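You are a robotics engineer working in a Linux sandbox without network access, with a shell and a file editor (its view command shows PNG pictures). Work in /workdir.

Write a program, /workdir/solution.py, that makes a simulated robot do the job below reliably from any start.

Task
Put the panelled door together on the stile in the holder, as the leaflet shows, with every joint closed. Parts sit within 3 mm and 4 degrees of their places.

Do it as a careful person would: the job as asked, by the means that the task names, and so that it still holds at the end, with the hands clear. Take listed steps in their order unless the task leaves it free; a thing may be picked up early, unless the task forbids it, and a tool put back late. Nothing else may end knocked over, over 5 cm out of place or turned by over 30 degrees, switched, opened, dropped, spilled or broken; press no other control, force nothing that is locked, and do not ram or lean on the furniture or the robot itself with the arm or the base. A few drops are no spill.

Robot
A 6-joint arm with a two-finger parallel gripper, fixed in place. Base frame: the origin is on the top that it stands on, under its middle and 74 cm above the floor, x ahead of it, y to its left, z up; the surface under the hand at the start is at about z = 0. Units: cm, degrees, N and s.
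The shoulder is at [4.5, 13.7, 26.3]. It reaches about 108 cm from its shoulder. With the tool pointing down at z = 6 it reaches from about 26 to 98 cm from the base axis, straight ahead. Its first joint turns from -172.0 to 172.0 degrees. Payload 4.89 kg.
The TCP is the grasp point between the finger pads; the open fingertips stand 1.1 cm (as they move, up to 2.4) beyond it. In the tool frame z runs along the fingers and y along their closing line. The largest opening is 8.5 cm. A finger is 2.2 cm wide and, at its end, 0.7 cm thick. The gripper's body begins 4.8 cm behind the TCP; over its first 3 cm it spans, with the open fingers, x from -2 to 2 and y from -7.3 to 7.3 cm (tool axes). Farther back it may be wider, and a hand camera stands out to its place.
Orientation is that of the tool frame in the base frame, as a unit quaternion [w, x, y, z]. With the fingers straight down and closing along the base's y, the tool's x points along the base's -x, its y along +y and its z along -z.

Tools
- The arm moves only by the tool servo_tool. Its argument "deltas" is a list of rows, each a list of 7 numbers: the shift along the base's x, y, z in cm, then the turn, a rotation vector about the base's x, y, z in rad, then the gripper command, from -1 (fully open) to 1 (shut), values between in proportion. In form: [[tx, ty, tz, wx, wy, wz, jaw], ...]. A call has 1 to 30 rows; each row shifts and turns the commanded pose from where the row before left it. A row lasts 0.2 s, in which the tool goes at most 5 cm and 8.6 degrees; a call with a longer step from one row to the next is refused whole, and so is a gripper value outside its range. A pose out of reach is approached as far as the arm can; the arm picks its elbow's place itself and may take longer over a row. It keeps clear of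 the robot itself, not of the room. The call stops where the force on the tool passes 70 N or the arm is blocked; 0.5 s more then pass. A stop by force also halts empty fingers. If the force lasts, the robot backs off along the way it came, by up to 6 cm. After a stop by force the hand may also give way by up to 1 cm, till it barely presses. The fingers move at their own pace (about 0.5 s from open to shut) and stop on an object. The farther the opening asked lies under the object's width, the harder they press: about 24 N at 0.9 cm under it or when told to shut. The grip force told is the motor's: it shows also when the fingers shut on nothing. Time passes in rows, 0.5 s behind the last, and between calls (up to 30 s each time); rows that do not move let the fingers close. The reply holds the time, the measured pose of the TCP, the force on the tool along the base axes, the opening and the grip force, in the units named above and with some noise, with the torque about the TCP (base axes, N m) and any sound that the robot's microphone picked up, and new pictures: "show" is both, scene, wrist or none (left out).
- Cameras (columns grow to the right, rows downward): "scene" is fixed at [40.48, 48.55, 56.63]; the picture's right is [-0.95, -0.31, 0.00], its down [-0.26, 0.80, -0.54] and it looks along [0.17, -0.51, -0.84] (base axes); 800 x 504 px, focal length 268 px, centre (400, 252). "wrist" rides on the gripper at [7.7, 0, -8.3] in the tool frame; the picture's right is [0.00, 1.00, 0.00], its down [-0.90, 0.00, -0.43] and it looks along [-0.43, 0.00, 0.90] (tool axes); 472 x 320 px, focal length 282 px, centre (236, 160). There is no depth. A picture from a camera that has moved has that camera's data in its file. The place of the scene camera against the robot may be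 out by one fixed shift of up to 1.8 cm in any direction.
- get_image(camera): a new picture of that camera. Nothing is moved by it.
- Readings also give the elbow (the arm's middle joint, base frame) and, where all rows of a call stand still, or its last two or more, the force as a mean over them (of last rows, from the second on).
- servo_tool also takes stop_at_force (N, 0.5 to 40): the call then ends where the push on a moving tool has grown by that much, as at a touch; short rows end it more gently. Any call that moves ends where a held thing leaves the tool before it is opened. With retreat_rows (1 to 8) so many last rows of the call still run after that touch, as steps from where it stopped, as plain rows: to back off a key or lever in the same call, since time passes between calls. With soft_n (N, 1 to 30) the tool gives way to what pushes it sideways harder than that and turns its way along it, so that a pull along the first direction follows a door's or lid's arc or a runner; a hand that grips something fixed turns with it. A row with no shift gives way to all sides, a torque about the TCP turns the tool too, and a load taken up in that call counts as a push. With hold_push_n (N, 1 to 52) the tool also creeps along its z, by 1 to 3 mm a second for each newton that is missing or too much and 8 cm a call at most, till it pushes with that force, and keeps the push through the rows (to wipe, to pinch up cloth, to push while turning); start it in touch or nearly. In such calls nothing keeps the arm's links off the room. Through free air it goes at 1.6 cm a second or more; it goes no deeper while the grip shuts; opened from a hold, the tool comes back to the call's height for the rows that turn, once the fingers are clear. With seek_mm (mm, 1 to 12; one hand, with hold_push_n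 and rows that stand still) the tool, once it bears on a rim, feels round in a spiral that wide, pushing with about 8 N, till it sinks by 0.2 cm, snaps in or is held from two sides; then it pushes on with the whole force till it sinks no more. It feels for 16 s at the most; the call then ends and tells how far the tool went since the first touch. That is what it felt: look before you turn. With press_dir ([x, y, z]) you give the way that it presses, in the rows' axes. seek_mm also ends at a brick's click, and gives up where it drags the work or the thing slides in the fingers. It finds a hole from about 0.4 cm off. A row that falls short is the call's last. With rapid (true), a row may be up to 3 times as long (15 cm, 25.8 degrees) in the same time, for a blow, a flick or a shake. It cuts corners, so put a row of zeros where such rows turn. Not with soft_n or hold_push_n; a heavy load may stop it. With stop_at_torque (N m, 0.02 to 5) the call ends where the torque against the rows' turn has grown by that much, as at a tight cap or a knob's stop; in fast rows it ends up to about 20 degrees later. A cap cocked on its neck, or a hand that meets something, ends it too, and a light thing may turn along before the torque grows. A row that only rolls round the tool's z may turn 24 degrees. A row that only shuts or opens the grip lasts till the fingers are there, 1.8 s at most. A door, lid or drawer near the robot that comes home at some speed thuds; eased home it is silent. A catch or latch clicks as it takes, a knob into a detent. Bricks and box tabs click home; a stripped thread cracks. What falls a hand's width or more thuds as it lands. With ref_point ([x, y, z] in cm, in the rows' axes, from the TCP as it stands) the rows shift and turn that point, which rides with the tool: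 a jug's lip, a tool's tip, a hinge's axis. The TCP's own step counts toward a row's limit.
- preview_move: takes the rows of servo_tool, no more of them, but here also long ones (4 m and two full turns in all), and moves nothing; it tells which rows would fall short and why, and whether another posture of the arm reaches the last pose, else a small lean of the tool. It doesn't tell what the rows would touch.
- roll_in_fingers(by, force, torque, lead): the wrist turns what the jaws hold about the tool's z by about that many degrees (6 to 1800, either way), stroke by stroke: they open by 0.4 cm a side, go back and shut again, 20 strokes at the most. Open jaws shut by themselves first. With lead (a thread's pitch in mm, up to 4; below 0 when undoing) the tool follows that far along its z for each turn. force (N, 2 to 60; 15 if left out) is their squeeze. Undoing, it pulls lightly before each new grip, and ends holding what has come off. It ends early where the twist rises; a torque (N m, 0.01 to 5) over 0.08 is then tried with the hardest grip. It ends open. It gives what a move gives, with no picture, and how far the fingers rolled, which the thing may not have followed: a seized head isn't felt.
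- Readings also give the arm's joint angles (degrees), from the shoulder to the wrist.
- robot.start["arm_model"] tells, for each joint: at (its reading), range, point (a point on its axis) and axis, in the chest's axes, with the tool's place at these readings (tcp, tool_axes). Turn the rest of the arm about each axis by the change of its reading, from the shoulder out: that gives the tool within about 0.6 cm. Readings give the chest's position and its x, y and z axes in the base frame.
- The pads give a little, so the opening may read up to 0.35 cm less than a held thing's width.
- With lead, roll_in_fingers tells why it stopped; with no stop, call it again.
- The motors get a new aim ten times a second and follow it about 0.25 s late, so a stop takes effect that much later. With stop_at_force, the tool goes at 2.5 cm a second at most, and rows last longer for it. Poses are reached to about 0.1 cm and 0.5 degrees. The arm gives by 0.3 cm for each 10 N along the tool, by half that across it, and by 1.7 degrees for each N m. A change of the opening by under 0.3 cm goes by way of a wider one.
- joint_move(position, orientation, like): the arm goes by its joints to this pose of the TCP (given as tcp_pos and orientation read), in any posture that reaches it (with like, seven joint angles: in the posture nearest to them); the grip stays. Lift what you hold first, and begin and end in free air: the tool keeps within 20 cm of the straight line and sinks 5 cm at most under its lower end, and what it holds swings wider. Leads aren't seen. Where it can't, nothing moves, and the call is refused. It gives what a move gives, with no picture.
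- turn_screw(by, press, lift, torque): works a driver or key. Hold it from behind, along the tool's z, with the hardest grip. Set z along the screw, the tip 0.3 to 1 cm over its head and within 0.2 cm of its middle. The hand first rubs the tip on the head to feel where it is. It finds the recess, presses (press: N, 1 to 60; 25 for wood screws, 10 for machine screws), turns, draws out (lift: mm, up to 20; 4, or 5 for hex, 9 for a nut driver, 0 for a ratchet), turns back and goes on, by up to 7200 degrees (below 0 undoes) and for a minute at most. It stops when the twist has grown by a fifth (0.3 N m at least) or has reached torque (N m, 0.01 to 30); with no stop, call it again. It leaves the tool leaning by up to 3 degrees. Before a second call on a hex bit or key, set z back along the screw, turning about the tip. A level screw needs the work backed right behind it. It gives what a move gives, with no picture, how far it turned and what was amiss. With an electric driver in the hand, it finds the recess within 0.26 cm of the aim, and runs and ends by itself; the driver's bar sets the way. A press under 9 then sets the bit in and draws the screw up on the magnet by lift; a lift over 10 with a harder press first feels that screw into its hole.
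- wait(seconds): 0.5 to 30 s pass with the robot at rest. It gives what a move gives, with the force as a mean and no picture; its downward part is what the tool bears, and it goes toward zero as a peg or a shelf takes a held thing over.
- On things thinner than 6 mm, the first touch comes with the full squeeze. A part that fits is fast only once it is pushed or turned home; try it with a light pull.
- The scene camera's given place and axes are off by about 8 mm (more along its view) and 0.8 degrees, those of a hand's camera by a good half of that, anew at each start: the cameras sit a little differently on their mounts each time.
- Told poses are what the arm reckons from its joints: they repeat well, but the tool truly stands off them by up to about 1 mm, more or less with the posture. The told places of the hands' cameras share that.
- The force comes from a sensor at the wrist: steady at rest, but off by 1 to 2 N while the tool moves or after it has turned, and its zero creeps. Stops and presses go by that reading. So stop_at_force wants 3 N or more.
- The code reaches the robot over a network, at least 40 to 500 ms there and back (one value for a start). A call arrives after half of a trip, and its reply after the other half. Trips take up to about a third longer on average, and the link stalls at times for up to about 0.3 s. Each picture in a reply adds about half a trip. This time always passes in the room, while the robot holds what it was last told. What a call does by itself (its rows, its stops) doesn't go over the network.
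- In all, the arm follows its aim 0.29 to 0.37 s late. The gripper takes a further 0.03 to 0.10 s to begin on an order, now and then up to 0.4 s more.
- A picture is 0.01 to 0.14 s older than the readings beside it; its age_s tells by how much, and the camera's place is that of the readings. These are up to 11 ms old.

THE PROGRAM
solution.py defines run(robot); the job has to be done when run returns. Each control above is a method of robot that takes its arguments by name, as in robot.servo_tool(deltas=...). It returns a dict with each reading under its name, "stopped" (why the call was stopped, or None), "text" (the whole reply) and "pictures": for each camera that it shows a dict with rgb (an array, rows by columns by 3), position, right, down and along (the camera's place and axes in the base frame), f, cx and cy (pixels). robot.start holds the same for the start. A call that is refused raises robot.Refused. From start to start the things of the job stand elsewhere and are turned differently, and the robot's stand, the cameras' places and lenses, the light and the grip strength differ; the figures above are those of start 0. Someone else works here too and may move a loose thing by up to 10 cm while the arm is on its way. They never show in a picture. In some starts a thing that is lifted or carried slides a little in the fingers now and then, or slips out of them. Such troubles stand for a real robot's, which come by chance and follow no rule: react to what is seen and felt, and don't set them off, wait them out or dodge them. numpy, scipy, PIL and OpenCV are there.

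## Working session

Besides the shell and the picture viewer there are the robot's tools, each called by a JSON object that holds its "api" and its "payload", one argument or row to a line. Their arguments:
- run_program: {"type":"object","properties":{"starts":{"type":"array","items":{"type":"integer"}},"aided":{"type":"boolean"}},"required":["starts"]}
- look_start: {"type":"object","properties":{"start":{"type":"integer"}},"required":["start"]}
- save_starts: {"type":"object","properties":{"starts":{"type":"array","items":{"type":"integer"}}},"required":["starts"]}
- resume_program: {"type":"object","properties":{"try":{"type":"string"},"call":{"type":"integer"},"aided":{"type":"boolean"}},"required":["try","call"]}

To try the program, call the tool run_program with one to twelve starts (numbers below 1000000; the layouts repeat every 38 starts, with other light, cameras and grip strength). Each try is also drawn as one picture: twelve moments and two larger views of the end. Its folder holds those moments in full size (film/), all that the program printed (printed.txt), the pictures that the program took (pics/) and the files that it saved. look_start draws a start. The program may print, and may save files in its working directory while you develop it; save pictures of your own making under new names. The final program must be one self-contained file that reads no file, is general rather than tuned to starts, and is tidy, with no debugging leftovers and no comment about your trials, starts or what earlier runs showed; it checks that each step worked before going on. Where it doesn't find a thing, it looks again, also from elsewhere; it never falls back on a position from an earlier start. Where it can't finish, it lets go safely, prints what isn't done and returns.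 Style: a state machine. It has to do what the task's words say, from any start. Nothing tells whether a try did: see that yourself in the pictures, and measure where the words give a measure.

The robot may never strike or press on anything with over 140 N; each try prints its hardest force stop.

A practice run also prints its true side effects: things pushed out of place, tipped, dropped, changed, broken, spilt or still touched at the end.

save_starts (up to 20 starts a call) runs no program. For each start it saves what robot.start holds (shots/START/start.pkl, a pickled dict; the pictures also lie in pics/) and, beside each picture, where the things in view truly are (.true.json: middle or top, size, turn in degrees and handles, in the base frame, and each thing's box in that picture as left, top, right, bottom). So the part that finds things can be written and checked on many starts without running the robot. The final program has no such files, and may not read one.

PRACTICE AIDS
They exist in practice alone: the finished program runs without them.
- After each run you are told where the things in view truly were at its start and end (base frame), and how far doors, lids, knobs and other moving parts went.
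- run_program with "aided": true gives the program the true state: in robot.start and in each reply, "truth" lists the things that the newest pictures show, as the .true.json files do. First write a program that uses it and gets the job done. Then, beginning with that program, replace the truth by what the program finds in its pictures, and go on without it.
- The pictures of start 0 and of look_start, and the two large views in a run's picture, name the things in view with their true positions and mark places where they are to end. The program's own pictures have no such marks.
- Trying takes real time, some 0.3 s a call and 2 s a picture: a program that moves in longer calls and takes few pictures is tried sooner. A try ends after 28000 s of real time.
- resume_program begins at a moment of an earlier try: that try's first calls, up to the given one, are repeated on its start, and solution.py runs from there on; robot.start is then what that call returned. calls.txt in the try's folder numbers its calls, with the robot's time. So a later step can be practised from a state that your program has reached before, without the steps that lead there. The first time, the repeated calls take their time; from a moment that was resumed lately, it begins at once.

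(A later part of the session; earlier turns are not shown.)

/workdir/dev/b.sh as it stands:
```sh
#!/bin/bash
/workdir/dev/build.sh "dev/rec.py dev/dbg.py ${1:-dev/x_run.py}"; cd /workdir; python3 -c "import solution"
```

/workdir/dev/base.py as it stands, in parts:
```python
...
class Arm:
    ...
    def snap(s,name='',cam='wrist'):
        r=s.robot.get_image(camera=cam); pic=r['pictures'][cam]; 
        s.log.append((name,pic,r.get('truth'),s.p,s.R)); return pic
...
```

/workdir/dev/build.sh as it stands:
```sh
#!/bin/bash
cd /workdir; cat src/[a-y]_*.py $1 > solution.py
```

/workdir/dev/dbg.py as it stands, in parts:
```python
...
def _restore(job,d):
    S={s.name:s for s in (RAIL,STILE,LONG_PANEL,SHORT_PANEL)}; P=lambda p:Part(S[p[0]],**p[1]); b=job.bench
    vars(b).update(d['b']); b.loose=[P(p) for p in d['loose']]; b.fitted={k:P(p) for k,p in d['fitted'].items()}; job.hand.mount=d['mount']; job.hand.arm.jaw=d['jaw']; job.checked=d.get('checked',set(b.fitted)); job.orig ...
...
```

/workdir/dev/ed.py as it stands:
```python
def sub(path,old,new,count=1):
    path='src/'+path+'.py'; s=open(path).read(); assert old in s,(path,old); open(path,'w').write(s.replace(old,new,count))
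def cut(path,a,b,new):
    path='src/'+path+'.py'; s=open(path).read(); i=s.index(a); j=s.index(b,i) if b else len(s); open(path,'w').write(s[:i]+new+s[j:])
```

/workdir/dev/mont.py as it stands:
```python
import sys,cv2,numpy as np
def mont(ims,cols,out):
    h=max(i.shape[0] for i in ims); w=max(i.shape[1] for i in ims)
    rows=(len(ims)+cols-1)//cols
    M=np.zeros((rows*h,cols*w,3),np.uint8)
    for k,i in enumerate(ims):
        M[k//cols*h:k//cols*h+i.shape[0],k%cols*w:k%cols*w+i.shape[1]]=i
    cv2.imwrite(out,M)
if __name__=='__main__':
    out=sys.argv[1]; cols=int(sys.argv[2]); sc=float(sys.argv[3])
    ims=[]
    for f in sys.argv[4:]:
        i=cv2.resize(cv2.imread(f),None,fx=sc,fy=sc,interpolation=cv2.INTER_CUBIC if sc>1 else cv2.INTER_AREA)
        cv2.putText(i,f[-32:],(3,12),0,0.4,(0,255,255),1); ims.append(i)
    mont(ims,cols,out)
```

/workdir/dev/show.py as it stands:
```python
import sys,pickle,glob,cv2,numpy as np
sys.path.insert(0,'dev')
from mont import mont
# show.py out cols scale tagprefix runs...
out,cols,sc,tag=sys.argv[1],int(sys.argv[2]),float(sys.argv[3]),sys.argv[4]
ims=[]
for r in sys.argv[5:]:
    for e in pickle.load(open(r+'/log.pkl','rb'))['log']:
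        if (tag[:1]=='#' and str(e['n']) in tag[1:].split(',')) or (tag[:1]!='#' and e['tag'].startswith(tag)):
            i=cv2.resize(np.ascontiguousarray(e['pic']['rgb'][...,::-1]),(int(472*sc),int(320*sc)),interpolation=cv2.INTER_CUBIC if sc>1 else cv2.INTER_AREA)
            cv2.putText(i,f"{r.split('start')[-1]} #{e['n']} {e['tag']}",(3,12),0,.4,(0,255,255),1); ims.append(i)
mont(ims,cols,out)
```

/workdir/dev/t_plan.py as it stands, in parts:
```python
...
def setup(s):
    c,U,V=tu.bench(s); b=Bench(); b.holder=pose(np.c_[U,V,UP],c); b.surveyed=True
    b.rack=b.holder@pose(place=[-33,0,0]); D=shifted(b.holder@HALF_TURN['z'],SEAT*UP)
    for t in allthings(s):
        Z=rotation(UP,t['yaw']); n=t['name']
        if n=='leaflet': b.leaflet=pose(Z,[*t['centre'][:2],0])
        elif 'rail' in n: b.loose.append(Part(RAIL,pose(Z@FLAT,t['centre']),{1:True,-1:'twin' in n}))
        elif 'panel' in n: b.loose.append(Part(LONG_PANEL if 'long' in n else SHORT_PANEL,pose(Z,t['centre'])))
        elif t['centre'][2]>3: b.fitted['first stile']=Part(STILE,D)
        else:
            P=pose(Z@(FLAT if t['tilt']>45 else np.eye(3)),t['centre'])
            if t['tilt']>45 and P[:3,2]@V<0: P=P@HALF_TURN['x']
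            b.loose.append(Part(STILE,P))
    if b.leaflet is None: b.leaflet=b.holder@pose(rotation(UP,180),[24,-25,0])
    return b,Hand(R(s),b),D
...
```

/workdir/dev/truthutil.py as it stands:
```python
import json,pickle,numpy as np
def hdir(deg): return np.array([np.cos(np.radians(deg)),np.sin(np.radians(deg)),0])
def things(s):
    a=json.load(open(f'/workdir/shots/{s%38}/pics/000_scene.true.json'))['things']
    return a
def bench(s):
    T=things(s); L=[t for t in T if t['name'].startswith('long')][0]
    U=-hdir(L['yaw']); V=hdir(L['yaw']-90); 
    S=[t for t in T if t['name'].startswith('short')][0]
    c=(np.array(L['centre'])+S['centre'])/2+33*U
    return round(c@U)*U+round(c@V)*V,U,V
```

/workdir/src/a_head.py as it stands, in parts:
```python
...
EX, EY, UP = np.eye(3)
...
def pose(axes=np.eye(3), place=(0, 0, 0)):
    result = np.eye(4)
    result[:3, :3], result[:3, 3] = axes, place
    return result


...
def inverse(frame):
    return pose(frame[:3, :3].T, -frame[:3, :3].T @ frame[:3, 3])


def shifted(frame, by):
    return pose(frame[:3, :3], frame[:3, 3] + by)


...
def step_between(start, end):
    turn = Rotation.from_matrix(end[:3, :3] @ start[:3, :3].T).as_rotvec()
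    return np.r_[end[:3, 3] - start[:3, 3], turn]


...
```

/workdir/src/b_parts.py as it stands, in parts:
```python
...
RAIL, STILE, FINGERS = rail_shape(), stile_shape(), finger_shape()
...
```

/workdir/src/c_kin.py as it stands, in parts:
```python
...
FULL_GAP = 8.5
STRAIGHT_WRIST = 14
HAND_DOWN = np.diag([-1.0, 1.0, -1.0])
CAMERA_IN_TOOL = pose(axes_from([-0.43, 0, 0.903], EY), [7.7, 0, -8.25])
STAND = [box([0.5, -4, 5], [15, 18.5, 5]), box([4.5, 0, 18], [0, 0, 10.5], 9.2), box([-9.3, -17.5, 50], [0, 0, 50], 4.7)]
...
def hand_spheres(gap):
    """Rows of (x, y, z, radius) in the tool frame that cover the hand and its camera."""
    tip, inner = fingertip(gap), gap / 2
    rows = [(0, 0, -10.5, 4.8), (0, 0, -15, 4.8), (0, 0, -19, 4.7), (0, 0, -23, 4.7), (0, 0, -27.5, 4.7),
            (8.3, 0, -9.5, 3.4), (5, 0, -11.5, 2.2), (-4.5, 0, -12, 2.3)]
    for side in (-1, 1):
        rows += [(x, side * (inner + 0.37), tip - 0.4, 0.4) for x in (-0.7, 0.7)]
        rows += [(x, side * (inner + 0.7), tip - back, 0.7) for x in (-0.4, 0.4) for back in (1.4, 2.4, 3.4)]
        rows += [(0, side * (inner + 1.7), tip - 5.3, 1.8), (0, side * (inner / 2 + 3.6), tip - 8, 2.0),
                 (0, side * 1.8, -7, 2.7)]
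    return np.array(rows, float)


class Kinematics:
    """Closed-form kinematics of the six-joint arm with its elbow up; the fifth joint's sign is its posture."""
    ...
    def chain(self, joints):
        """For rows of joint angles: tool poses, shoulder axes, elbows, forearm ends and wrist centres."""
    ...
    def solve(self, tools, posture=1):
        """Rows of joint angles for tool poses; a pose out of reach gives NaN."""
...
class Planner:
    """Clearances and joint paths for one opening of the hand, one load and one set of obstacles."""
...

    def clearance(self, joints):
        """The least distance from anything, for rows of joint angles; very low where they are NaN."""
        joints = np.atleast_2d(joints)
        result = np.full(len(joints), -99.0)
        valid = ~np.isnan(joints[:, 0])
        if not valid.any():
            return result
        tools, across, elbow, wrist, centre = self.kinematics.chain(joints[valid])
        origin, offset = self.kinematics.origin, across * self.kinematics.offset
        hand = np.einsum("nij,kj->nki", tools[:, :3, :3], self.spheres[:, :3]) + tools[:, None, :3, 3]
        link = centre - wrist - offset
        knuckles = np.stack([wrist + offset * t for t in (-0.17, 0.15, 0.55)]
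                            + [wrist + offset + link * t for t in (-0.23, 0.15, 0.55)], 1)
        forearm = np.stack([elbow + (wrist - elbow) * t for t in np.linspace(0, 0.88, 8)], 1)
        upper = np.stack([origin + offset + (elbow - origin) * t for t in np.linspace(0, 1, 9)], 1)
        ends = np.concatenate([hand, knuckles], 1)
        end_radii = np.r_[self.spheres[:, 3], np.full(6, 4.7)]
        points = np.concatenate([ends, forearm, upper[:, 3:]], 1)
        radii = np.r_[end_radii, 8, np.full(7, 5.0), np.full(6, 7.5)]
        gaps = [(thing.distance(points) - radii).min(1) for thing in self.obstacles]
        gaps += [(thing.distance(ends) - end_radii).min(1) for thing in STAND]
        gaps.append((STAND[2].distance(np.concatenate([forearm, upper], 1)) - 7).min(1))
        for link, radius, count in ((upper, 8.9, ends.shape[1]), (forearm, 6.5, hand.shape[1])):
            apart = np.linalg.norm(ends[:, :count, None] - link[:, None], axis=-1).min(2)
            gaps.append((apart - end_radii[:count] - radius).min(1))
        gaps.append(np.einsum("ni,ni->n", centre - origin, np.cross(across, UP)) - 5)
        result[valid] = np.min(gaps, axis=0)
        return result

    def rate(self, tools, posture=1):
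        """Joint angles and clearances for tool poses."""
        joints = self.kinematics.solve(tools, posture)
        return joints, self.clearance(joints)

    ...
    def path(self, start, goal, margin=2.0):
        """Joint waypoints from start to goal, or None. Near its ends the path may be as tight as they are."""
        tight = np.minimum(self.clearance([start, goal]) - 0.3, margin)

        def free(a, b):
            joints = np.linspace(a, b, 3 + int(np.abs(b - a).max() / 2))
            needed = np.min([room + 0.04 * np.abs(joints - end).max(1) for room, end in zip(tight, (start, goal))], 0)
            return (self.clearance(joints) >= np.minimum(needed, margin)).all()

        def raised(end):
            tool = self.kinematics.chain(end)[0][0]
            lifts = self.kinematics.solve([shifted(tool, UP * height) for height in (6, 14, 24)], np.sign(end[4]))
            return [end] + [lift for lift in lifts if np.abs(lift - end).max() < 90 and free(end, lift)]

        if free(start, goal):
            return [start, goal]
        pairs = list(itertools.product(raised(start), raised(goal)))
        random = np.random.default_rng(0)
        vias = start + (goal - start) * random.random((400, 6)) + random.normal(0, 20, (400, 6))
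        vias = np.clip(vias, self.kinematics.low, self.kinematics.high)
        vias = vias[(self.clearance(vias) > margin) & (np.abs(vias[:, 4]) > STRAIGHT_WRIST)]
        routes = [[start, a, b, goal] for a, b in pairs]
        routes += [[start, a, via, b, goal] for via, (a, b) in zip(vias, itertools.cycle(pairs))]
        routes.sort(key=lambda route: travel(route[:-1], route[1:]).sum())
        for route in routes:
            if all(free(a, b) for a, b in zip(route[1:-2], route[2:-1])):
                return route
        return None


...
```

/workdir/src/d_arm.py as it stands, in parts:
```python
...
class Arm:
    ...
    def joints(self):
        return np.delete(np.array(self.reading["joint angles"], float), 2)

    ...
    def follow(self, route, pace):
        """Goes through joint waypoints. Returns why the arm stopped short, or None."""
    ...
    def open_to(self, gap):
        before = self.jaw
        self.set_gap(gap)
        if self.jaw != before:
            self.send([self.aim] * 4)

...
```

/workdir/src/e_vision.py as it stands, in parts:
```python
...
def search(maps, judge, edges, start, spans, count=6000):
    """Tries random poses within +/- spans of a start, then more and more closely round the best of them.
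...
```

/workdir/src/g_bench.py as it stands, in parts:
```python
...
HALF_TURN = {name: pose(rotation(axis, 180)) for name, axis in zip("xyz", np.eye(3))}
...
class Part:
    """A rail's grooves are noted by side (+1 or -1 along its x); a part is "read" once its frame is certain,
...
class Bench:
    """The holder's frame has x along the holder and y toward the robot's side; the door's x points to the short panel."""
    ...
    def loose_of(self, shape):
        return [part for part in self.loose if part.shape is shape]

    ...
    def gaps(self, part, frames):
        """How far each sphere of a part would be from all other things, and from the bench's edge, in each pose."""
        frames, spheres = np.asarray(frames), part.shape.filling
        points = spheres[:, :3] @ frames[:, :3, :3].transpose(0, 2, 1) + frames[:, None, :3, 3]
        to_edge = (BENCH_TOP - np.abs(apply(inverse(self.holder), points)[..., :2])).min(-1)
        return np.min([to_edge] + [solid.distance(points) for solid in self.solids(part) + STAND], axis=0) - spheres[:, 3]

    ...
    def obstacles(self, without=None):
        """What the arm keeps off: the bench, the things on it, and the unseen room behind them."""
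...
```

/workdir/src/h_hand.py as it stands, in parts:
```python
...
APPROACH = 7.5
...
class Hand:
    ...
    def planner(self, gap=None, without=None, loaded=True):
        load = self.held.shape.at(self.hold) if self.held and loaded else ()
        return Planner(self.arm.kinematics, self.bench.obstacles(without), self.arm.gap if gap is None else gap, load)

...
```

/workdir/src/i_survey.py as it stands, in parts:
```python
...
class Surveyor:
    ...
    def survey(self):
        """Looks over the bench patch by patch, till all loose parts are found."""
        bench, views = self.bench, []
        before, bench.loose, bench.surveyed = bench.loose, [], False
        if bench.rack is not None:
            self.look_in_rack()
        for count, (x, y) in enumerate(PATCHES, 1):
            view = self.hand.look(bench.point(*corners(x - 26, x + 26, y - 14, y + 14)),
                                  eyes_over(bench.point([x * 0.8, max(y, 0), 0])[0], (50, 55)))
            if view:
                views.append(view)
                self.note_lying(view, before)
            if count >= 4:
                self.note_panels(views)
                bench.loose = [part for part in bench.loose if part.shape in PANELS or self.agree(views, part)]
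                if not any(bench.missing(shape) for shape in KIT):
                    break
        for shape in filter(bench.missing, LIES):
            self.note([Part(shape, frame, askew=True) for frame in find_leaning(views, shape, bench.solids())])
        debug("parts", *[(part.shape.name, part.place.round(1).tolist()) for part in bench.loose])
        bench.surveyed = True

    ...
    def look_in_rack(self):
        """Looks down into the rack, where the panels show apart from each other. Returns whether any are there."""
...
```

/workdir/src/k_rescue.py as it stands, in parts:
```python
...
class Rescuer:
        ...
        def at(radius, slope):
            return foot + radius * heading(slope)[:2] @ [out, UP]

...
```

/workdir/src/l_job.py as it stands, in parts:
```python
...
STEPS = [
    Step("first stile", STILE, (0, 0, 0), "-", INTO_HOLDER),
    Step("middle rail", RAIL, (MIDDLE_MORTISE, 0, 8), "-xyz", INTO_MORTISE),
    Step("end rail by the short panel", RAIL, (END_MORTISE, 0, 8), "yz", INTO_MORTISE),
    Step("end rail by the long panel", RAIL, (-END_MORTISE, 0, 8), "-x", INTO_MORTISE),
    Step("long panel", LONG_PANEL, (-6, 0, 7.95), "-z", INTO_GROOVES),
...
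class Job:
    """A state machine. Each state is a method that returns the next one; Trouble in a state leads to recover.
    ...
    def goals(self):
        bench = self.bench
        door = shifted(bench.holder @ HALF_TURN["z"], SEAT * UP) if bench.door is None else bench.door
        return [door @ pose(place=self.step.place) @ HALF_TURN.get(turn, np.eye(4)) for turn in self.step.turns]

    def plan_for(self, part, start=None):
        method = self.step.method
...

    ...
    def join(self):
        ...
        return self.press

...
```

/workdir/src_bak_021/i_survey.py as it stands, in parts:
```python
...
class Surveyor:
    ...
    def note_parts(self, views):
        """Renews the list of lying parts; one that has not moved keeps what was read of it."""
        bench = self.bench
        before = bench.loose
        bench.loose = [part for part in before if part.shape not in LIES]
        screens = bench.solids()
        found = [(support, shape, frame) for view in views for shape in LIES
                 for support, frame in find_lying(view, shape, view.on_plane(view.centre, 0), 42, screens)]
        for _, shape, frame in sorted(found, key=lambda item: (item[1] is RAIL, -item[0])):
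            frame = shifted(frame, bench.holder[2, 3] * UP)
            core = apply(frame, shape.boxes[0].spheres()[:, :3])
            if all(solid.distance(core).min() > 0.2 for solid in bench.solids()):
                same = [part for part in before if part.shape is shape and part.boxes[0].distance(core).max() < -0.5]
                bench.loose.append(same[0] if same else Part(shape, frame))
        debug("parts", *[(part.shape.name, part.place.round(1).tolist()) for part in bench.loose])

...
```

```bash
cd /workdir && cat > dev/t_go.py <<'EOF'
import sys,os,pickle,glob,json,time
sys.path.insert(0,'dev')
exec(''.join(open(f).read() for f in sorted(glob.glob('src/[a-y]_*.py')))+open('dev/dbg.py').read())
class R:
    def __init__(s,run): s.start=pickle.load(open(f'runs/{run}/log.pkl','rb'))['start']
def load(run,n,name=None):
    job=Job(R(run)); S=pickle.load(open(f'runs/{run}/snap.pkl','rb')); _restore(job,S[n])
    job.step=next(s for s in STEPS if s.name not in job.checked)
    return job
EOF
cat > /tmp/a.py <<'EOF'
exec(open('dev/t_go.py').read())
job=load('040_start22',153); K=job.hand.arm.kinematics
for rep in range(2):
  o=[(p,job.plan_for(p)) for p in job.bench.loose_of(RAIL)]
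  p,pl=min([x for x in o if x[1]],key=lambda x:x[1].cost)
  T=shifted(p.pose@pl.grasp.pose,APPROACH*UP); job.hand.tried.append(p.pose@pl.grasp.pose)
  print(pl.cost,T[:3,3],T[:3,2],T[:3,0],job.hand.planner(8.5).rate(T,pl.taking))
job=load('040_start18',783); K=job.hand.arm.kinematics
for rep in range(4):
  p=job.bench.loose_of(STILE)[0]; pl=job.plan_for(p); job.hand.tried.append(p.pose@pl.grasp.pose)
  T=shifted(pl.goal,5*UP)@pl.grasp.pose
  print(pl.cost,T[:3,3].round(1),T[:3,2].round(2),T[:3,0].round(2),job.hand.planner(4).rate(T,pl.setting))
EOF
python3 /tmp/a.py; cat dev/t_self2.py | head -40; ls runs/012*
```

```text
5.609960740598709 [ 71.80643415 -29.41359066   9.73642271] [-0.21898659 -0.83788118 -0.5       ] [-0.12643197 -0.48375093  0.8660254 ] (array([[-18.09617995,  55.26187609,  84.05922992, 145.27009657,
        149.82072429, -96.87344132]]), array([4.21159269]))
6.061764871174551 [ 87.3818224  -18.72755976   9.73642271] [-0.07666983 -0.86262491 -0.5       ] [-0.04426535 -0.49803672  0.8660254 ] (array([[ -7.78384059,  67.77250779,  55.25577274, 127.70092907,
        149.88962774, -95.39751072]]), array([5.25302507]))
7.319918041242319 [48.2  9.  24.2] [ 0. -1. -0.] [-1. -0.  0.] (array([[ 23.80812698,  34.06111179, 100.02578288,  44.08689467,
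        156.24884351,  90.        ]]), array([1.69832842]))
9.426514918863955 [49.6 10.7 24.2] [ 0.26 -0.97 -0.  ] [-0.97 -0.26  0.  ] (array([[ 27.00719243,  30.94087797, 105.73314114,  46.67401912,
        168.04977805,  90.        ]]), array([1.50125431]))
9.645188443820658 [47.6  8.3 24.2] [ 0.71 -0.71 -0.  ] [-0.71 -0.71  0.  ] (array([[  23.74577159,   15.61916871,  131.69876329,   57.317932  ,
        -158.6888011 ,   90.        ]]), array([3.11215162]))
9.743862646979188 [47.6  8.3 24.2] [ 0.71 -0.71 -0.  ] [0.71 0.71 0.  ] (array([[  23.74577159,   15.61916871,  131.69876329,   57.317932  ,
        -158.6888011 ,  -90.        ]]), array([3.11215162]))
exec(open('dev/t_plan.py').read().split("\nif __name__")[0])
import re
k=Kinematics(R(0).start); S=hand_spheres(5)
def groups(Q):
    tools,across,elbow,wrist,centre=k.chain(Q); o=k.origin; off=across*k.offset
    hand=np.einsum("nij,kj->nki",tools[:,:3,:3],S[:,:3])+tools[:,None,:3,3]; link=centre-wrist-off
    G={'body':(hand[:,:2],S[:2,3]),'w3':(hand[:,2:5],S[2:5,3]),'cam':(hand[:,5:7],S[5:7,3]),'plug':(hand[:,7:8],S[7:8,3]),'fing':(hand[:,8:],S[8:,3]),
       'w1':(np.stack([wrist+off*t for t in (-.17,.15,.55)],1),np.full(3,4.7)),'w2':(np.stack([wrist+off+link*t for t in (-.23,.15,.55)],1),np.full(3,4.7))}
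    A={'sh':(np.stack([o+off*t for t in (.5,.8,1.1)],1),np.full(3,6.5)),'up':(np.stack([o+off+(elbow-o)*t for t in np.linspace(.1,.9,10)],1),np.full(10,5.5)),
       'el':(np.stack([elbow+off*t for t in (0,.35,.7,1.1)],1),np.full(4,6.5)),'fo':(np.stack([elbow+(wrist-elbow)*t for t in np.linspace(.1,.88,8)],1),np.full(8,4.2))}
    out={}
    for n,(p,r) in G.items():
        for m,B in zip(('plinth','house','post'),STAND): out[n,m]=(B.distance(p)-r).min(1)
        for m,(p2,r2) in A.items():
            if m=='fo' and n in('w1','w2'): continue
            out[n,m]=(np.linalg.norm(p[:,:,None]-p2[:,None],axis=-1)-r[:,None]-r2).min((1,2))
    for m,(p2,r2) in A.items(): out[m,'post']=(STAND[2].distance(p2)-r2).min(1)
    return out
ok=[];bad=[]
for f in glob.glob('runs/012_*/prev.pkl'):
    for Q,t in pickle.load(open(f,'rb')):
        m=re.search(r'\(row (\d+): ',t); n=int(m.group(1)) if m else 31
        ok+=list(Q[1:n]); bad+=list(Q[n:n+1])
go,gb=groups(np.array(ok)),groups(np.array(bad))
keys=list(go); lo=np.array([go[x].min() for x in keys]); B=np.array([gb[x] for x in keys])
cap=np.minimum(lo,4.5); ex=B-cap[:,None]; who=B.argmin(0)
for i,x in enumerate(keys):
    if lo[i]<6: print(x,'least passed %.1f'%lo[i],'blamed',(ex.argmin(0)==i).sum(), np.round(np.percentile(B[i][ex.argmin(0)==i],[50,100]),1) if (ex.argmin(0)==i).any() else '')
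print(np.percentile(ex.min(0),[10,50,90,97,100]))
print('----')
for f in sorted(glob.glob('runs/012_*/prev.pkl')):
    ok=[];bad=[]
    for Q,t in pickle.load(open(f,'rb')):
        m=re.search(r'\(row (\d+): ',t); n=int(m.group(1)) if m else 31
        ok+=list(Q[1:n]); bad+=list(Q[n:n+1])
    ok,bad=np.array(ok),np.array(bad)
    for nm,Q in (('ok',ok),('bad',bad)):
        g=groups(Q); e=k.chain(Q)[2]; d=g['el','post']; other=np.min([g[x] for x in g if x[1]!='post' or x[0] not in('el','up','fo')],0)
        sel=(d<4)&(other>4)
        print(f,nm,[(z,np.round(np.percentile(d[sel&(e[:,2]>z)&(e[:,2]<z+5)],[0,50,100]),1).tolist()) for z in range(35,70,5) if (sel&(e[:,2]>z)&(e[:,2]<z+5)).any()])
runs/012_start0:
calls.txt
film
film.png
pics
prev.pkl
printed.txt
solution.py

runs/012_start11:
calls.txt
film
film.png
pics
prev.pkl
printed.txt
solution.py
```

```bash
cd /workdir && cat > dev/x_self.py <<'EOF'
def run(robot):
    import re
    b=Bench(); hand=Hand(robot,b); arm=hand.arm; K=arm.kinematics; out=[]
    print(K.low,K.high)
    for sign in (1,-1):
        q0=np.array([10,20,70,70,sign*90,0.]); print(arm.follow([arm.joints,q0],4),arm.joints)
        q0=arm.joints
        for q4 in range(-20,201,20):
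            for q6 in range(-165,166,30):
                mid=np.array([*q0[:3],q4,sign*112,q6]); end=mid.copy(); end[4]=sign*175
                if (mid<K.low).any() or (mid>K.high).any(): continue
                Q=np.vstack([np.linspace(q0,mid,10),np.linspace(mid,end,22)[1:]]); T=K.chain(Q)[0]
                r=robot.preview_move(deltas=[[*step_between(a,b).tolist(),-1] for a,b in zip(T,T[1:])])
                out.append((Q,r['text']))
    _pk.dump(out,open('prev.pkl','wb'))
EOF
dev/b.sh dev/x_self.py
```

```text
(no output)
```

{"api": "run_program", "payload": {
  "starts": [0],
  "aided": true
}}

```text
start 0: the program ran to its end; ended at 108 s after 290 calls; force stops 0; side effects: none; picture: runs/041_start0/film.png
truly, at the start (base frame, cm): door stile middle [36.9, 22.9, 1.0], turned -151.0 degrees; end rail middle [63.3, 32.8, 1.0], turned -138.0 degrees; end rail middle [71.7, 47.9, 1.0], turned -160.0 degrees; twin-grooved rail middle [69.6, 37.1, 1.0], turned -136.0 degrees; long walnut panel middle [27.2, -14.5, 8.6], turned -135.0 degrees; short walnut panel middle [20.9, -8.1, 8.6], turned -135.0 degrees; door stile middle [47.4, 12.0, 3.2], turned -135.0 degrees; leaflet middle [79.5, 10.1, 13.3], turned -126.0 degrees
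truly, at the end (base frame, cm): door stile middle [36.9, 22.9, 1.0], turned -151.0 degrees; end rail middle [63.3, 32.8, 1.0], turned -138.0 degrees; end rail middle [71.7, 47.9, 1.0], turned -160.0 degrees; twin-grooved rail middle [69.6, 37.1, 1.0], turned -136.0 degrees; long walnut panel middle [27.2, -14.5, 8.6], turned -135.0 degrees; short walnut panel middle [20.9, -8.1, 8.6], turned -135.0 degrees; door stile middle [47.4, 12.0, 3.2], turned -135.0 degrees
[-168.8  -93.8   14.   -64.8 -168.8 -173.8] [168.8 110.8 162.8 271.8 168.8 173.8]
None [10.  20.1 69.8 69.8 89.9  0.2]
None [ 10.1  20.1  70.   70.1 -90.1   0. ]
```

```bash
cd /workdir && cat > /tmp/a.py <<'EOF'
import pickle,re,numpy as np
D=pickle.load(open('runs/041_start0/prev.pkl','rb')); T={}
for Q,t in D:
    m=re.search(r'\(row (\d+): ',t); n=int(m.group(1)) if m else 31
    T.setdefault((int(np.sign(Q[-1,4])),int(Q[-1,3])),[]).append('  . ' if n==31 else (' ## ' if n<10 else '%4d'%abs(Q[n,4])))
print(' '*10,''.join('%4d'%x for x in range(-165,166,30)))
for k,v in T.items(): print('%-10s'%str(k),''.join(v))
EOF
python3 /tmp/a.py
```

```text
           -165-135-105 -75 -45 -15  15  45  75 105 135 165
(1, -20)    ##  ##  ##  ##  118 ##  ##  ##  ##  ##  118 ## 
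(1, 0)      172 ##  ##  121 136 172 172 115 ##  121 136 172
(1, 20)     172 145 142 148 172 172 172 145 142 148 172 172
(1, 40)     172 154 154 160 172 172 172 154 154 160 172 172
(1, 60)     172 151 154 163 172 172 172 151 154 163 172 172
(1, 80)     175 151 151 163 175 175 175 151 151 163 175 175
(1, 100)    175 148 151 160 175 175 175 148 151 160 175 175
(1, 120)    172 148 148 160 172 172 172 148 148 160 172 172
(1, 140)    172 148 148 160 172 172 172 148 148 160 172 172
(1, 160)    172 148 148 160 172 172 172 148 148 160 172 172
(1, 180)    172 151 151 160 172 172 172 151 151 160 172 172
(1, 200)    169 154 151 160 172 172 169 151 151 160 172 172
(-1, -20)   172 172 160 151 151 169 172 172 160 151 151 169
(-1, 0)     172 172 160 151 148 172 172 172 160 148 148 172
(-1, 20)    172 172 160 148 148 172 172 172 160 148 148 172
(-1, 40)    172 172 160 148 148 172 172 172 160 148 148 172
(-1, 60)    172 172 160 148 148 172 172 172 160 148 148 172
(-1, 80)    175 175 160 151 148 175 175 175 160 151 148 175
(-1, 100)   175 175 163 151 151 175 175 175 163 151 151 175
(-1, 120)   172 172 163 154 154 172 172 172 163 154 154 172
(-1, 140)   172 172 163 154 154 172 172 172 163 154 154 172
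(-1, 160)   172 172 148 139 145 172 172 172 148 139 145 172
(-1, 180)   172 136 121 ##  ##  172 172 136 121 ##  ##  172
(-1, 200)   ##  118 ##  ##  ##  ##  ##  118 ##  ##  ##  ## 
```

```bash
cd /workdir && cat > dev/x_self.py <<'EOF'
def run(robot):
    import re
    b=Bench(); hand=Hand(robot,b); arm=hand.arm; K=arm.kinematics; out=[]
    q0=np.array([10,20,70,70,120,90.]); print(arm.follow([arm.joints,q0],4),arm.joints)
    q0=arm.joints
    for gap in (8.5,4,0):
        arm.open_to(gap)
        for q4 in (10,25,45,80,140):
            for q6 in range(10,151,10):
                mid=np.array([*q0[:3],q4,118 if q4<30 else 143,q6]); end=mid.copy(); end[4]=169
                Q=np.vstack([np.linspace(q0,mid,5),np.linspace(mid,end,27)[1:]]); T=K.chain(Q)[0]
                r=robot.preview_move(deltas=[[*step_between(a,b).tolist(),arm.jaw] for a,b in zip(T,T[1:])])
                out.append((gap,Q,r['text']))
    _pk.dump(out,open('prev.pkl','wb'))
EOF
dev/b.sh dev/x_self.py
```

```text
(no output)
```

{"api": "run_program", "payload": {
  "starts": [0],
  "aided": true
}}

```text
start 0: the program ran to its end; ended at 86 s after 228 calls; force stops 0; side effects: none; picture: runs/042_start0/film.png
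truly, at the start (base frame, cm): door stile middle [36.9, 22.9, 1.0], turned -151.0 degrees; end rail middle [63.3, 32.8, 1.0], turned -138.0 degrees; end rail middle [71.7, 47.9, 1.0], turned -160.0 degrees; twin-grooved rail middle [69.6, 37.1, 1.0], turned -136.0 degrees; long walnut panel middle [27.2, -14.5, 8.6], turned -135.0 degrees; short walnut panel middle [20.9, -8.1, 8.6], turned -135.0 degrees; door stile middle [47.4, 12.0, 3.2], turned -135.0 degrees; leaflet middle [79.5, 10.1, 13.3], turned -126.0 degrees
truly, at the end (base frame, cm): door stile middle [36.9, 22.9, 1.0], turned -151.0 degrees; end rail middle [63.3, 32.8, 1.0], turned -138.0 degrees; end rail middle [71.7, 47.9, 1.0], turned -160.0 degrees; twin-grooved rail middle [69.6, 37.1, 1.0], turned -136.0 degrees; long walnut panel middle [27.2, -14.5, 8.6], turned -135.0 degrees; short walnut panel middle [20.9, -8.1, 8.6], turned -135.0 degrees; door stile middle [47.4, 12.0, 3.2], turned -135.0 degrees; leaflet middle [79.5, 10.1, 13.3], turned -126.0 degrees
None [ 10.   19.9  70.   70.1 120.   89.9]
```

```bash
cd /workdir && cat > /tmp/a.py <<'EOF'
exec(open('dev/t_go.py').read())
import re
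K=Kinematics(pickle.load(open('shots/0/start.pkl','rb')))
D=pickle.load(open('runs/042_start0/prev.pkl','rb')); T={}
for gap,Q,t in D:
    m=re.search(r'\(row (\d+): ',t); n=int(m.group(1)) if m else 31
    c=Planner(K,[],gap).clearance(Q); bad=np.flatnonzero(c<0); mine=bad[0] if len(bad) else 31
    T.setdefault((gap,int(Q[-1,3])),[]).append(('   .' if n==31 else '%4d'%abs(Q[n,4]))+('*' if mine<=n and mine<31 else ' '))
print(' '*10,''.join('%4d '%x for x in range(10,151,10)))
for k,v in T.items(): print('%-10s'%str(k),''.join(v))
EOF
python3 /tmp/a.py
```

```text
             10   20   30   40   50   60   70   80   90  100  110  120  130  140  150 
(8.5, 10)     .*   .*   .* 133* 131* 131* 131* 133* 135* 139* 145* 151* 157* 165*   .*
(8.5, 25)     .*   .* 161* 151* 145  145* 145* 145* 145* 149* 155* 163*   .    .*   .*
(8.5, 45)     .*   .* 156* 153  152  153  152  153  156  160  165    .    .    .    . 
(8.5, 80)     .*   .* 152  149  150  150  150  152  155  160  164    .    .    .    . 
(8.5, 140)    .*   .  151  147  147  147  147  149  152  156  161  166    .    .    . 
(4, 10)       .*   .*   .* 141* 135* 135* 135* 135* 137* 141* 147* 151* 159*   .*   .*
(4, 25)       .*   .*   .* 167* 157* 151  151  151  151  153  159  167    .    .*   .*
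(4, 45)       .*   .*   .* 162* 160  160  160  160  162  165    .    .    .    .    . 
(4, 80)       .*   .*   .* 158  157  157  157  158  161  164  169    .    .    .    . 
(4, 140)      .*   .    .  157  154  155  154  155  157  161  166    .    .    .    . 
(0, 10)       .*   .*   .*   .* 147* 143  143  143* 143* 145* 149* 155* 167*   .*   .*
(0, 25)       .*   .*   .*   .*   .*   .*   .    .    .    .    .    .    .    .*   .*
(0, 45)       .*   .*   .*   .*   .*   .    .    .    .    .    .    .    .    .    . 
(0, 80)       .*   .*   .*   .  169  167  168  167  168    .    .    .    .    .    . 
(0, 140)      .*   .    .    .    .  166  166  166  166  169    .    .    .    .    . 
```

```bash
cd /workdir && cat > /tmp/a.py <<'EOF'
exec(open('dev/t_go.py').read())
import re
K=Kinematics(pickle.load(open('shots/0/start.pkl','rb'))); print(K.offset,K.link,K.hand)
D=pickle.load(open('runs/042_start0/prev.pkl','rb')); T={}
def term(Q,gap):
    S=hand_spheres(gap)[8:]; tools,across,elbow,wrist,centre=K.chain(Q)
    hand = np.einsum("nij,kj->nki", tools[:, :3, :3], S[:, :3]) + tools[:, None, :3, 3]
    kn=np.stack([wrist + across*K.offset * t for t in (-0.17, 0.15, 0.55)],1)
    return (np.linalg.norm(hand[:,:,None]-kn[:,None],axis=-1).min(2)-S[:,3]).min(1)
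for gap,Q,t in D:
    m=re.search(r'\(row (\d+): ',t); n=int(m.group(1)) if m else 31
    c=term(Q,gap)
    T.setdefault((gap,int(Q[-1,3])),[]).append(('(%3.1f)'%c.min() if n==31 else ' %3.1f '%c[n]).rjust(6))
print(' '*10,''.join('%5d '%x for x in range(10,151,10)))
for k,v in T.items(): 
  if k[1]>10: print('%-10s'%str(k),''.join(v))
EOF
python3 /tmp/a.py
```

```text
13.40058502563799 10.001731362607854 24.204005406342393
              10    20    30    40    50    60    70    80    90   100   110   120   130   140   150 
(8.5, 25)   (7.2) (6.4)  5.6   5.9   6.8   7.0   7.4   8.0   8.8   8.7   8.2   7.3  (6.9) (7.3) (7.6)
(8.5, 45)   (7.2) (6.4)  5.9   5.7   5.6   5.4   5.9   6.2   6.2   6.1   5.9  (6.0) (6.9) (7.3) (7.6)
(8.5, 80)   (7.2) (6.4)  6.3   6.3   5.9   6.0   6.4   6.5   6.5   6.1   6.1  (6.0) (6.9) (7.3) (7.6)
(8.5, 140)  (7.2) (6.4)  6.4   6.6   6.5   6.7   7.1   7.2   7.2   7.1   6.8   6.6  (6.9) (7.3) (7.6)
(4, 25)     (7.2) (6.9) (6.3)  5.7   6.2   7.3   7.5   7.9   8.4   8.6   7.9   7.0  (7.0) (7.3) (7.6)
(4, 45)     (7.2) (6.9) (6.3)  6.0   5.9   5.7   5.8   6.0   6.1   6.0  (5.9) (6.6) (7.0) (7.3) (7.6)
(4, 80)     (7.2) (6.9) (6.3)  6.4   6.3   6.2   6.3   6.4   6.3   6.2   5.9  (6.6) (7.0) (7.3) (7.6)
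(4, 140)    (7.2) (6.9) (6.3)  6.5   6.7   6.5   6.9   7.1   7.1   6.8   6.5  (6.6) (7.0) (7.3) (7.6)
(0, 25)     (7.2) (6.9) (6.7) (6.3) (6.0) (5.7) (5.6) (5.6) (5.8) (6.1) (6.5) (6.8) (7.0) (7.3) (7.6)
(0, 45)     (7.2) (6.9) (6.7) (6.3) (6.0) (5.7) (5.6) (5.6) (5.8) (6.1) (6.5) (6.8) (7.0) (7.3) (7.6)
(0, 80)     (7.2) (6.9) (6.7) (6.3)  6.0   5.8   5.7   5.8   5.9  (6.1) (6.5) (6.8) (7.0) (7.3) (7.6)
(0, 140)    (7.2) (6.9) (6.7) (6.3) (6.0)  5.9   5.9   6.0   6.2   6.1  (6.5) (6.8) (7.0) (7.3) (7.6)
```

```bash
cd /workdir && cat > /tmp/e1.py <<'EOF'
exec(open('dev/ed.py').read())
cut('c_kin','    def clearance(self, joints):','        tools, across, elbow','''    def gaps(self, joints):
        """For rows of joint angles, the arm's distances from each obstacle and from each part of the robot itself."""
''')
sub('c_kin','self.kinematics.chain(joints[valid])','self.kinematics.chain(joints)')
cut('c_kin','        for link, radius, count in','    def rate(self','''        for limb, radius, chosen in ((upper, 8.9, slice(None)), (forearm, 6.5, slice(len(self.spheres))),
                                     (np.concatenate([forearm, knuckles[:, :3]], 1), 7.2, FINGER_SPHERES)):
            apart = np.linalg.norm(ends[:, chosen, None] - limb[:, None], axis=-1).min(2)
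            gaps.append((apart - end_radii[chosen] - radius).min(1))
        gaps.append(np.einsum("ni,ni->n", centre - origin, np.cross(across, UP)) - 5)
        return np.column_stack(gaps)

    def clearance(self, joints):
        """The least distance from anything, for rows of joint angles; very low where they are NaN."""
        result, valid = np.full(len(joints), -99.0), ~np.isnan(joints[:, 0])
        if valid.any():
            result[valid] = self.gaps(joints[valid]).min(1)
        return result

''')
sub('c_kin','''(5, 0, -11.5, 2.2), (-4.5, 0, -12, 2.3)]''','''(5, 0, -11.5, 2.2), (-4.5, 0, -12, 2.3), (0, 1.8, -7, 2.7), (0, -1.8, -7, 2.7)]''')
sub('c_kin','''(0, side * (inner / 2 + 3.6), tip - 8, 2.0),
                 (0, side * 1.8, -7, 2.7)]''','''(0, side * (inner / 2 + 3.6), tip - 8, 2.0)]''')
sub('c_kin','STRAIGHT_WRIST = 14\n','STRAIGHT_WRIST = 14\nFINGER_SPHERES = slice(10, 30)\n')
sub('c_kin','tight = np.minimum(self.clearance([start, goal]) - 0.3, margin)','tight = np.minimum(self.gaps([start, goal]) - 0.3, margin)')
sub('c_kin','''            needed = np.min([room + 0.04 * np.abs(joints - end).max(1) for room, end in zip(tight, (start, goal))], 0)
            return (self.clearance(joints) >= np.minimum(needed, margin)).all()''','''            away = np.abs(joints - np.array([[start], [goal]])).max(2, keepdims=True)
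            return (self.gaps(joints) >= np.minimum((tight[:, None] + 0.04 * away).min(0), margin)).all()''')
sub('i_survey','''        before, bench.loose, bench.surveyed = bench.loose, [], False
        if bench.rack is not None:
            self.look_in_rack()
''','''        before = bench.loose
        if bench.rack is not None:
            self.look_in_rack()
        bench.loose, bench.surveyed = [part for part in bench.loose if part not in before], False
''')
EOF
python3 /tmp/e1.py; cat > /tmp/a.py <<'EOF'
exec(open('dev/t_go.py').read())
import re
K=Kinematics(pickle.load(open('shots/0/start.pkl','rb'))); print(len(hand_spheres(3)))
D=pickle.load(open('runs/042_start0/prev.pkl','rb'))+[(8.5,*x) for x in pickle.load(open('runs/041_start0/prev.pkl','rb'))]; 
for gap,Q,t in D:
    m=re.search(r'\(row (\d+): ',t); n=int(m.group(1)) if m else 31
    if n<31 and abs(Q[n,4])<169.5:
        c=Planner(K,[],gap).clearance(Q)[n]
        if c>0.1: print(gap,Q[n,3:].round().tolist(),c.round(1),end='; ')
EOF
python3 /tmp/a.py
python3 - <<'EOF'
s=open('/workdir/dev/t_plan.py').read()
s=s.replace("t['centre']),{1:True,-1:'twin' in n}))","t['centre']),read=True,grooves={1:True,-1:'twin' in n}))")
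s=s[:s.index("if __name__")]+'''def mkjob(s):
    b,hand,D=setup(s); job=Job(R(s)); vars(job.bench).update(vars(b)); return job,D
if __name__=='__main__':
  for s in map(int,sys.argv[1:]) if sys.argv[1:] else range(38):
   for flip in (0,1):
    job,D=mkjob(s); b=job.bench; out=[]; t0=time.time(); K=job.hand.arm.kinematics
    for p in b.loose:
        if flip and p.shape is RAIL: p.pose=p.pose@HALF_TURN['y']
    for st in STEPS:
        if st.name in b.fitted: continue
        job.step=st
        c=[p for p in b.loose if p.shape is st.shape and (st.shape is not RAIL or p.grooves[-1]==(st.name=='middle rail'))]
        if st.shape is STILE: c=sorted(c,key=lambda p:p.lies_flat)[:1]
        if not c: out.append('?'); continue
        if flip and st.shape is not RAIL: b.loose.remove(c[0]); b.fitted[st.name]=Part(st.shape,job.goals[0]); continue
        o=[(p,job.plan_for(p)) for p in c]
        p,pl=min(o,key=lambda x:x[1].cost if x[1] else 999)
        b.loose.remove(p)
        if pl:
            T=pl.goal@pl.grasp.pose; z=T[:3,2]@b.holder[:3,:3]
            P=Planner(K,b.obstacles(),pl.grasp.width,p.shape.at(inverse(pl.grasp.pose)))
            a=K.solve(shifted(p.pose@pl.grasp.pose,APPROACH*UP),pl.taking)[0]; e=K.solve(shifted(T,st.method.stroke[0]*UP),pl.setting)[0]
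            ok='' if P.path(a,e) is not None else '~' if P.path(a,e,0.8) is not None else '!!'
            out.append(f"{'t'*int(pl.taking<0)}{'s'*int(pl.setting<0)}{pl.cost:.0f}{ok}"+(f"@{pl.grasp.pose[0,3]:.0f}" if st is STEPS[-1] else ''))
        else: out.append('NONE')
        b.fitted[st.name]=Part(st.shape,job.goals[0])
    print(*(['|'] if flip else [s,':']),*out,end='\\n' if flip else ' ')
'''
open('/workdir/dev/t_plan.py','w').write(s)
EOF
time python3 dev/t_plan.py
```

```text
30
0 : 1 8 1 2 t9 6@-3 | 1 8 1
1 : 0 1 8 1 1 t8 8@-4 | 1 8 2
2 : 1 4 2 1 2 8@-4 | 1 7 NONE
3 : NONE 1 6 4 1 2 8@-4 | 1 7 1
4 : 1 9 1 2 t9 6@-3 | 1 8 1
5 : 1 8 1 2 t9 6@-3 | 1 8 1
6 : 1 8 1 1 t9 7@-3 | 1 s8 1
7 : 1 1 5 1 1 5 7@-3 | 1 5 1
8 : 0 1 8 1 2 t9 6@-3 | 1 8 1
9 : 0 1 4 1 1 4 7@-3 | 1 4 1
10 : 1 4 1 1 2 8@-4 | 1 7 1
11 : 4 1 1 1 1 t9 6@-3 | 1 1 1
12 : 0 1 8 1 2 t9 6@-3 | 1 8 1
13 : 1 8 1 1 t9 7@-3 | 1 s8 1
14 : 1 1 5 1 1 2 8@-4 | 1 7 1
15 : 0 1 8 1 1 t9 7@-3 | 1 s8 2
16 : 1 4 1 1 2 8@-4 | 1 5 1
17 : 1 1 1 1 2 7@-3 | 1 1 1
18 : NONE 1 8 1 1 t8 8@-4 | 1 8 1
19 : NONE 1 1 1 2 7@-3 | NONE 1 1
20 : 0 1 s9 1 1 t9 7@-3 | 1 8 2
21 : 1 8 1 1 t9 7@-3 | 1 8 1
22 : 1 1 5 1 1 2 8@-4 | 1 6 1
23 : 1 6 4 1 2 8@-4 | 1 7 1
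24 : 1 1 1 1 1 2 7@-3 | 1 1 1
25 : 0 1 s9 1 2 t9 6@-3 | 1 8 1
26 : 1 8 2 2 t9 6@-3 | 1 8 1
27 : 1 1 3 1 2 7@-3 | 1 1 3
28 : 1 1 1 1 1 t9 6@-3 | 1 1 1
29 : 1 1 5 1 1 5 7@-3 | 1 5 1
30 : 1 1 5 1 1 2 8@-4 | 1 5 1
31 : 1 1 1 1 2 7@-3 | 1 1 1
32 : 1 6 1 1 2 8@-4 | 1 7 1
33 : 1 9 2 1 t8 8@-4 | 1 8 1
34 : 0 1 5 1 1 2 8@-4 | 1 7 1
35 : 2 8 1 1 t9 7@-3 | 2 8 1
36 : 1 1 NONE 1 1 5@8 | 1 2 NONE
37 : 1 1 1 1 t9 6@-3 | 1 1 1
real	1m18.778s
user	1m18.615s
sys	0m0.276s
```

```bash
cd /workdir && cat > dev/slides.py <<'EOF'
import re,glob,sys,numpy as np
for f in sorted(glob.glob(f'runs/{sys.argv[1]}/trace.txt')):
    prev=None
    for l in open(f):
        m=re.search(r'g=([\d.]+)/([\d.]+).*true-mine\(tool\)=\[([^]]*)\] y(\S+) t(\S+)',l)
        if not m: prev=None; continue
        v=np.array(m.group(3).split(','),float)
        if prev is not None and float(m.group(1))>0.5 and np.abs(v-prev).max()>0.45 and '[] p' in l: print(f.split('/')[1],l.split()[0],l.split()[3],prev,v,m.group(1),m.group(2),m.group(5))
        prev=v
EOF
python3 dev/slides.py '0[34][0-2]_*' | cut -c1-130 | head -40
```

```text
031_start0 144 23 [ 0.14  0.   -0.  ] [0.09 0.01 0.53] 4.0 23.7 180
032_start10 274 7 [-0.18 -0.02 -0.04] [-0.21 -0.01  0.48] 1.39 30.8 0
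032_start10 307 19 [ 0.14 -0.   -0.04] [-0.01  0.    0.45] 1.39 31.3 0
032_start6 49 4 [ 0.22 -0.06  0.16] [-5.1  -0.04  5.38] 3.59 3.2 90
032_start6 331 30 [-0.06 -0.02 -0.11] [-0.59 -0.04 -0.1 ] 1.41 28.5 78
040_start17 242 18 [ 0.05 -0.04 -0.11] [0.   0.01 0.64] 1.41 42.5 0
040_start18 204 4 [-0.09  0.05  0.06] [2.87 0.03 5.13] 3.96 0.0 90
040_start18 856 30 [ 0.06 -0.09  0.07] [-13.39   0.13  -7.26] 3.96 26.5 122
040_start18 857 30 [-13.39   0.13  -7.26] [-14.19  -0.21  -5.93] 4.0 26.9 155
040_start21 144 12 [-0.36  0.01  0.25] [-0.88 -0.01  0.63] 4.0 42.8 180
040_start3 485 4 [ 0.16  0.05 -0.02] [ 0.02 -0.03  0.6 ] 1.41 28.6 2
```

```bash
cd /workdir && awk -F'[][]' '$2>=655 && $2<=762' runs/040_start18/debug.txt | grep -v ' g 0' | cut -c1-150
```

```text
[655] == join closing stile
[659] hover 0 off [-2.24,0.74,3.67] [-0.17,-4.41,0.06] true [-2.36,0.25,3.67] 175
[665]   g 1 5 0.3 -2.9 [-2.17,0.75,3.11] [-0.06,-4.07,0.06]
[666] crept 5 off [-2.21,0.75,3.17] [0.06,-4.41,0.06] true [-2.36,0.25,3.17] 175
[671]   g 1 3 0.5 -2.4 [-2.2,0.77,3.16] [0,-4.24,-0.02]
[675]   g 1 2 0.1 -1.0 [-2.15,0.66,3.21] [-0.06,-4.53,0.06]
[680]   g 1 3 0.5 -2.5 [-2.21,0.5,3.11] [0,-4.24,-0.02]
[685]   g 1 3 0.5 -2.5 [-2.17,0.4,3.13] [0,-4.24,-0.02]
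[690]   g 1 3 0.5 -2.8 [-2.2,0.21,3.13] [-0.12,-4.13,0.14]
[695]   g 1 3 0.5 -2.5 [-2.18,0.11,3.13] [-0.12,-4.13,-0.02]
[700]   g 1 3 0.5 -2.7 [-2.24,-0.08,3.12] [-0.06,-4.18,-0.02]
[704]   g 1 2 0.4 -1.7 [-2.16,-0.19,3.15] [0,-4.35,0.06]
[712] felt in 8 off [-2.16,-0.36,2.75] [0.06,-4.64,0.06] true [-2.36,-0.88,2.77] 175
[719]   g 1 6 1.2 -5.6 [-2.18,-0.38,2.15] [-0.23,-3.9,0.22]
[720] crept 6 off [-2.22,-0.35,2.21] [0,-4.47,0.14] true [-2.36,-0.88,2.17] 175
[761] crept 0 off [2.04,-0.34,2.39] [0,-4.01,0.14] true [1.88,-0.88,2.37] 176
[761] TROUBLE the first tenon is not in the stile's groove
[761] == recover closing stile
```

```bash
cd /workdir && for d in runs/040_*; do echo "$(basename $d) $(grep calibrated $d/debug.txt | cut -d' ' -f3-) $(grep agree $d/debug.txt | head -5 | awk '{printf $4" "}')"; done; python3 dev/show.py view/a.png 3 1 find_holder runs/040_start20 runs/040_start36
```

```text
040_start11 4 [25.16,47.06,-0.16] 0.99 0.6 [0.26,-0.02,0.35,0,0,0.01] 0.97 0.98 0.95 0.94 1.0 
040_start15 4 [29.96,37.06,-0.03] 0.99 0.53 [-0.09,-0.33,0.34,0.01,0,0.01] 1.0 1.0 0.96 0.96 0.95 
040_start16 4 [47.02,-29.88,-0.07] 0.67 1.0 [-0.13,-0.08,-0.63,0,0.01,0.0] 0.96 0.82 0.97 1.0 
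040_start17 4 [29.92,46.92,-0.05] 0.64 0.99 [0.53,-0.12,0.29,0,0,-0.01] 0.97 0.91 0.99 0.85 0.99 
040_start18 3 [47.23,4.99,0.03] 0.99 0.57 [-0.25,0.56,-0.36,0.01,0,-0.0] 0.98 0.94 0.92 0.87 1.0 
040_start19 4 [30.1,46.93,-0.09] 0.66 0.99 [0.43,0,0.44,-0.01,0,-0.01] 0.81 0.78 0.96 0.79 0.87 
040_start20 2 [29.94,36.99,-0.11] 1.0 0.62 [0.33,-0.52,0.4,0,-0.01,0.01] 0.56 0.56 0.72 0.83 0.78 
040_start21 4 [29.97,37.14,-0.08] 0.67 1.0 [0.27,0.33,-0.3,-0.01,0,0.0] 0.96 0.95 0.95 0.99 1.0 
040_start22 3 [46.89,-29.95,-0.1] 1.0 0.56 [-0.23,0.31,-0.24,0,0,0.0] 0.99 0.98 0.95 1.0 1.0 
040_start3 4 [47.14,-30.02,-0.04] 0.96 0.59 [0.1,0.2,-0.99,0.01,0.01,0.0] 0.99 0.95 0.95 0.96 1.0 
040_start36 4 [37.62,4.78,-0.12] 0.66 1.0 [0.6,-0.29,-0.07,0.01,0,0.0] 0.83 0.86 0.66 0.8 0.83 
040_start7 4 [29.97,41.83,-0.06] 0.99 0.58 [0.49,-0.08,-0.34,0,-0.01,-0.01] 0.93 0.88 0.93 0.87 0.87 
```

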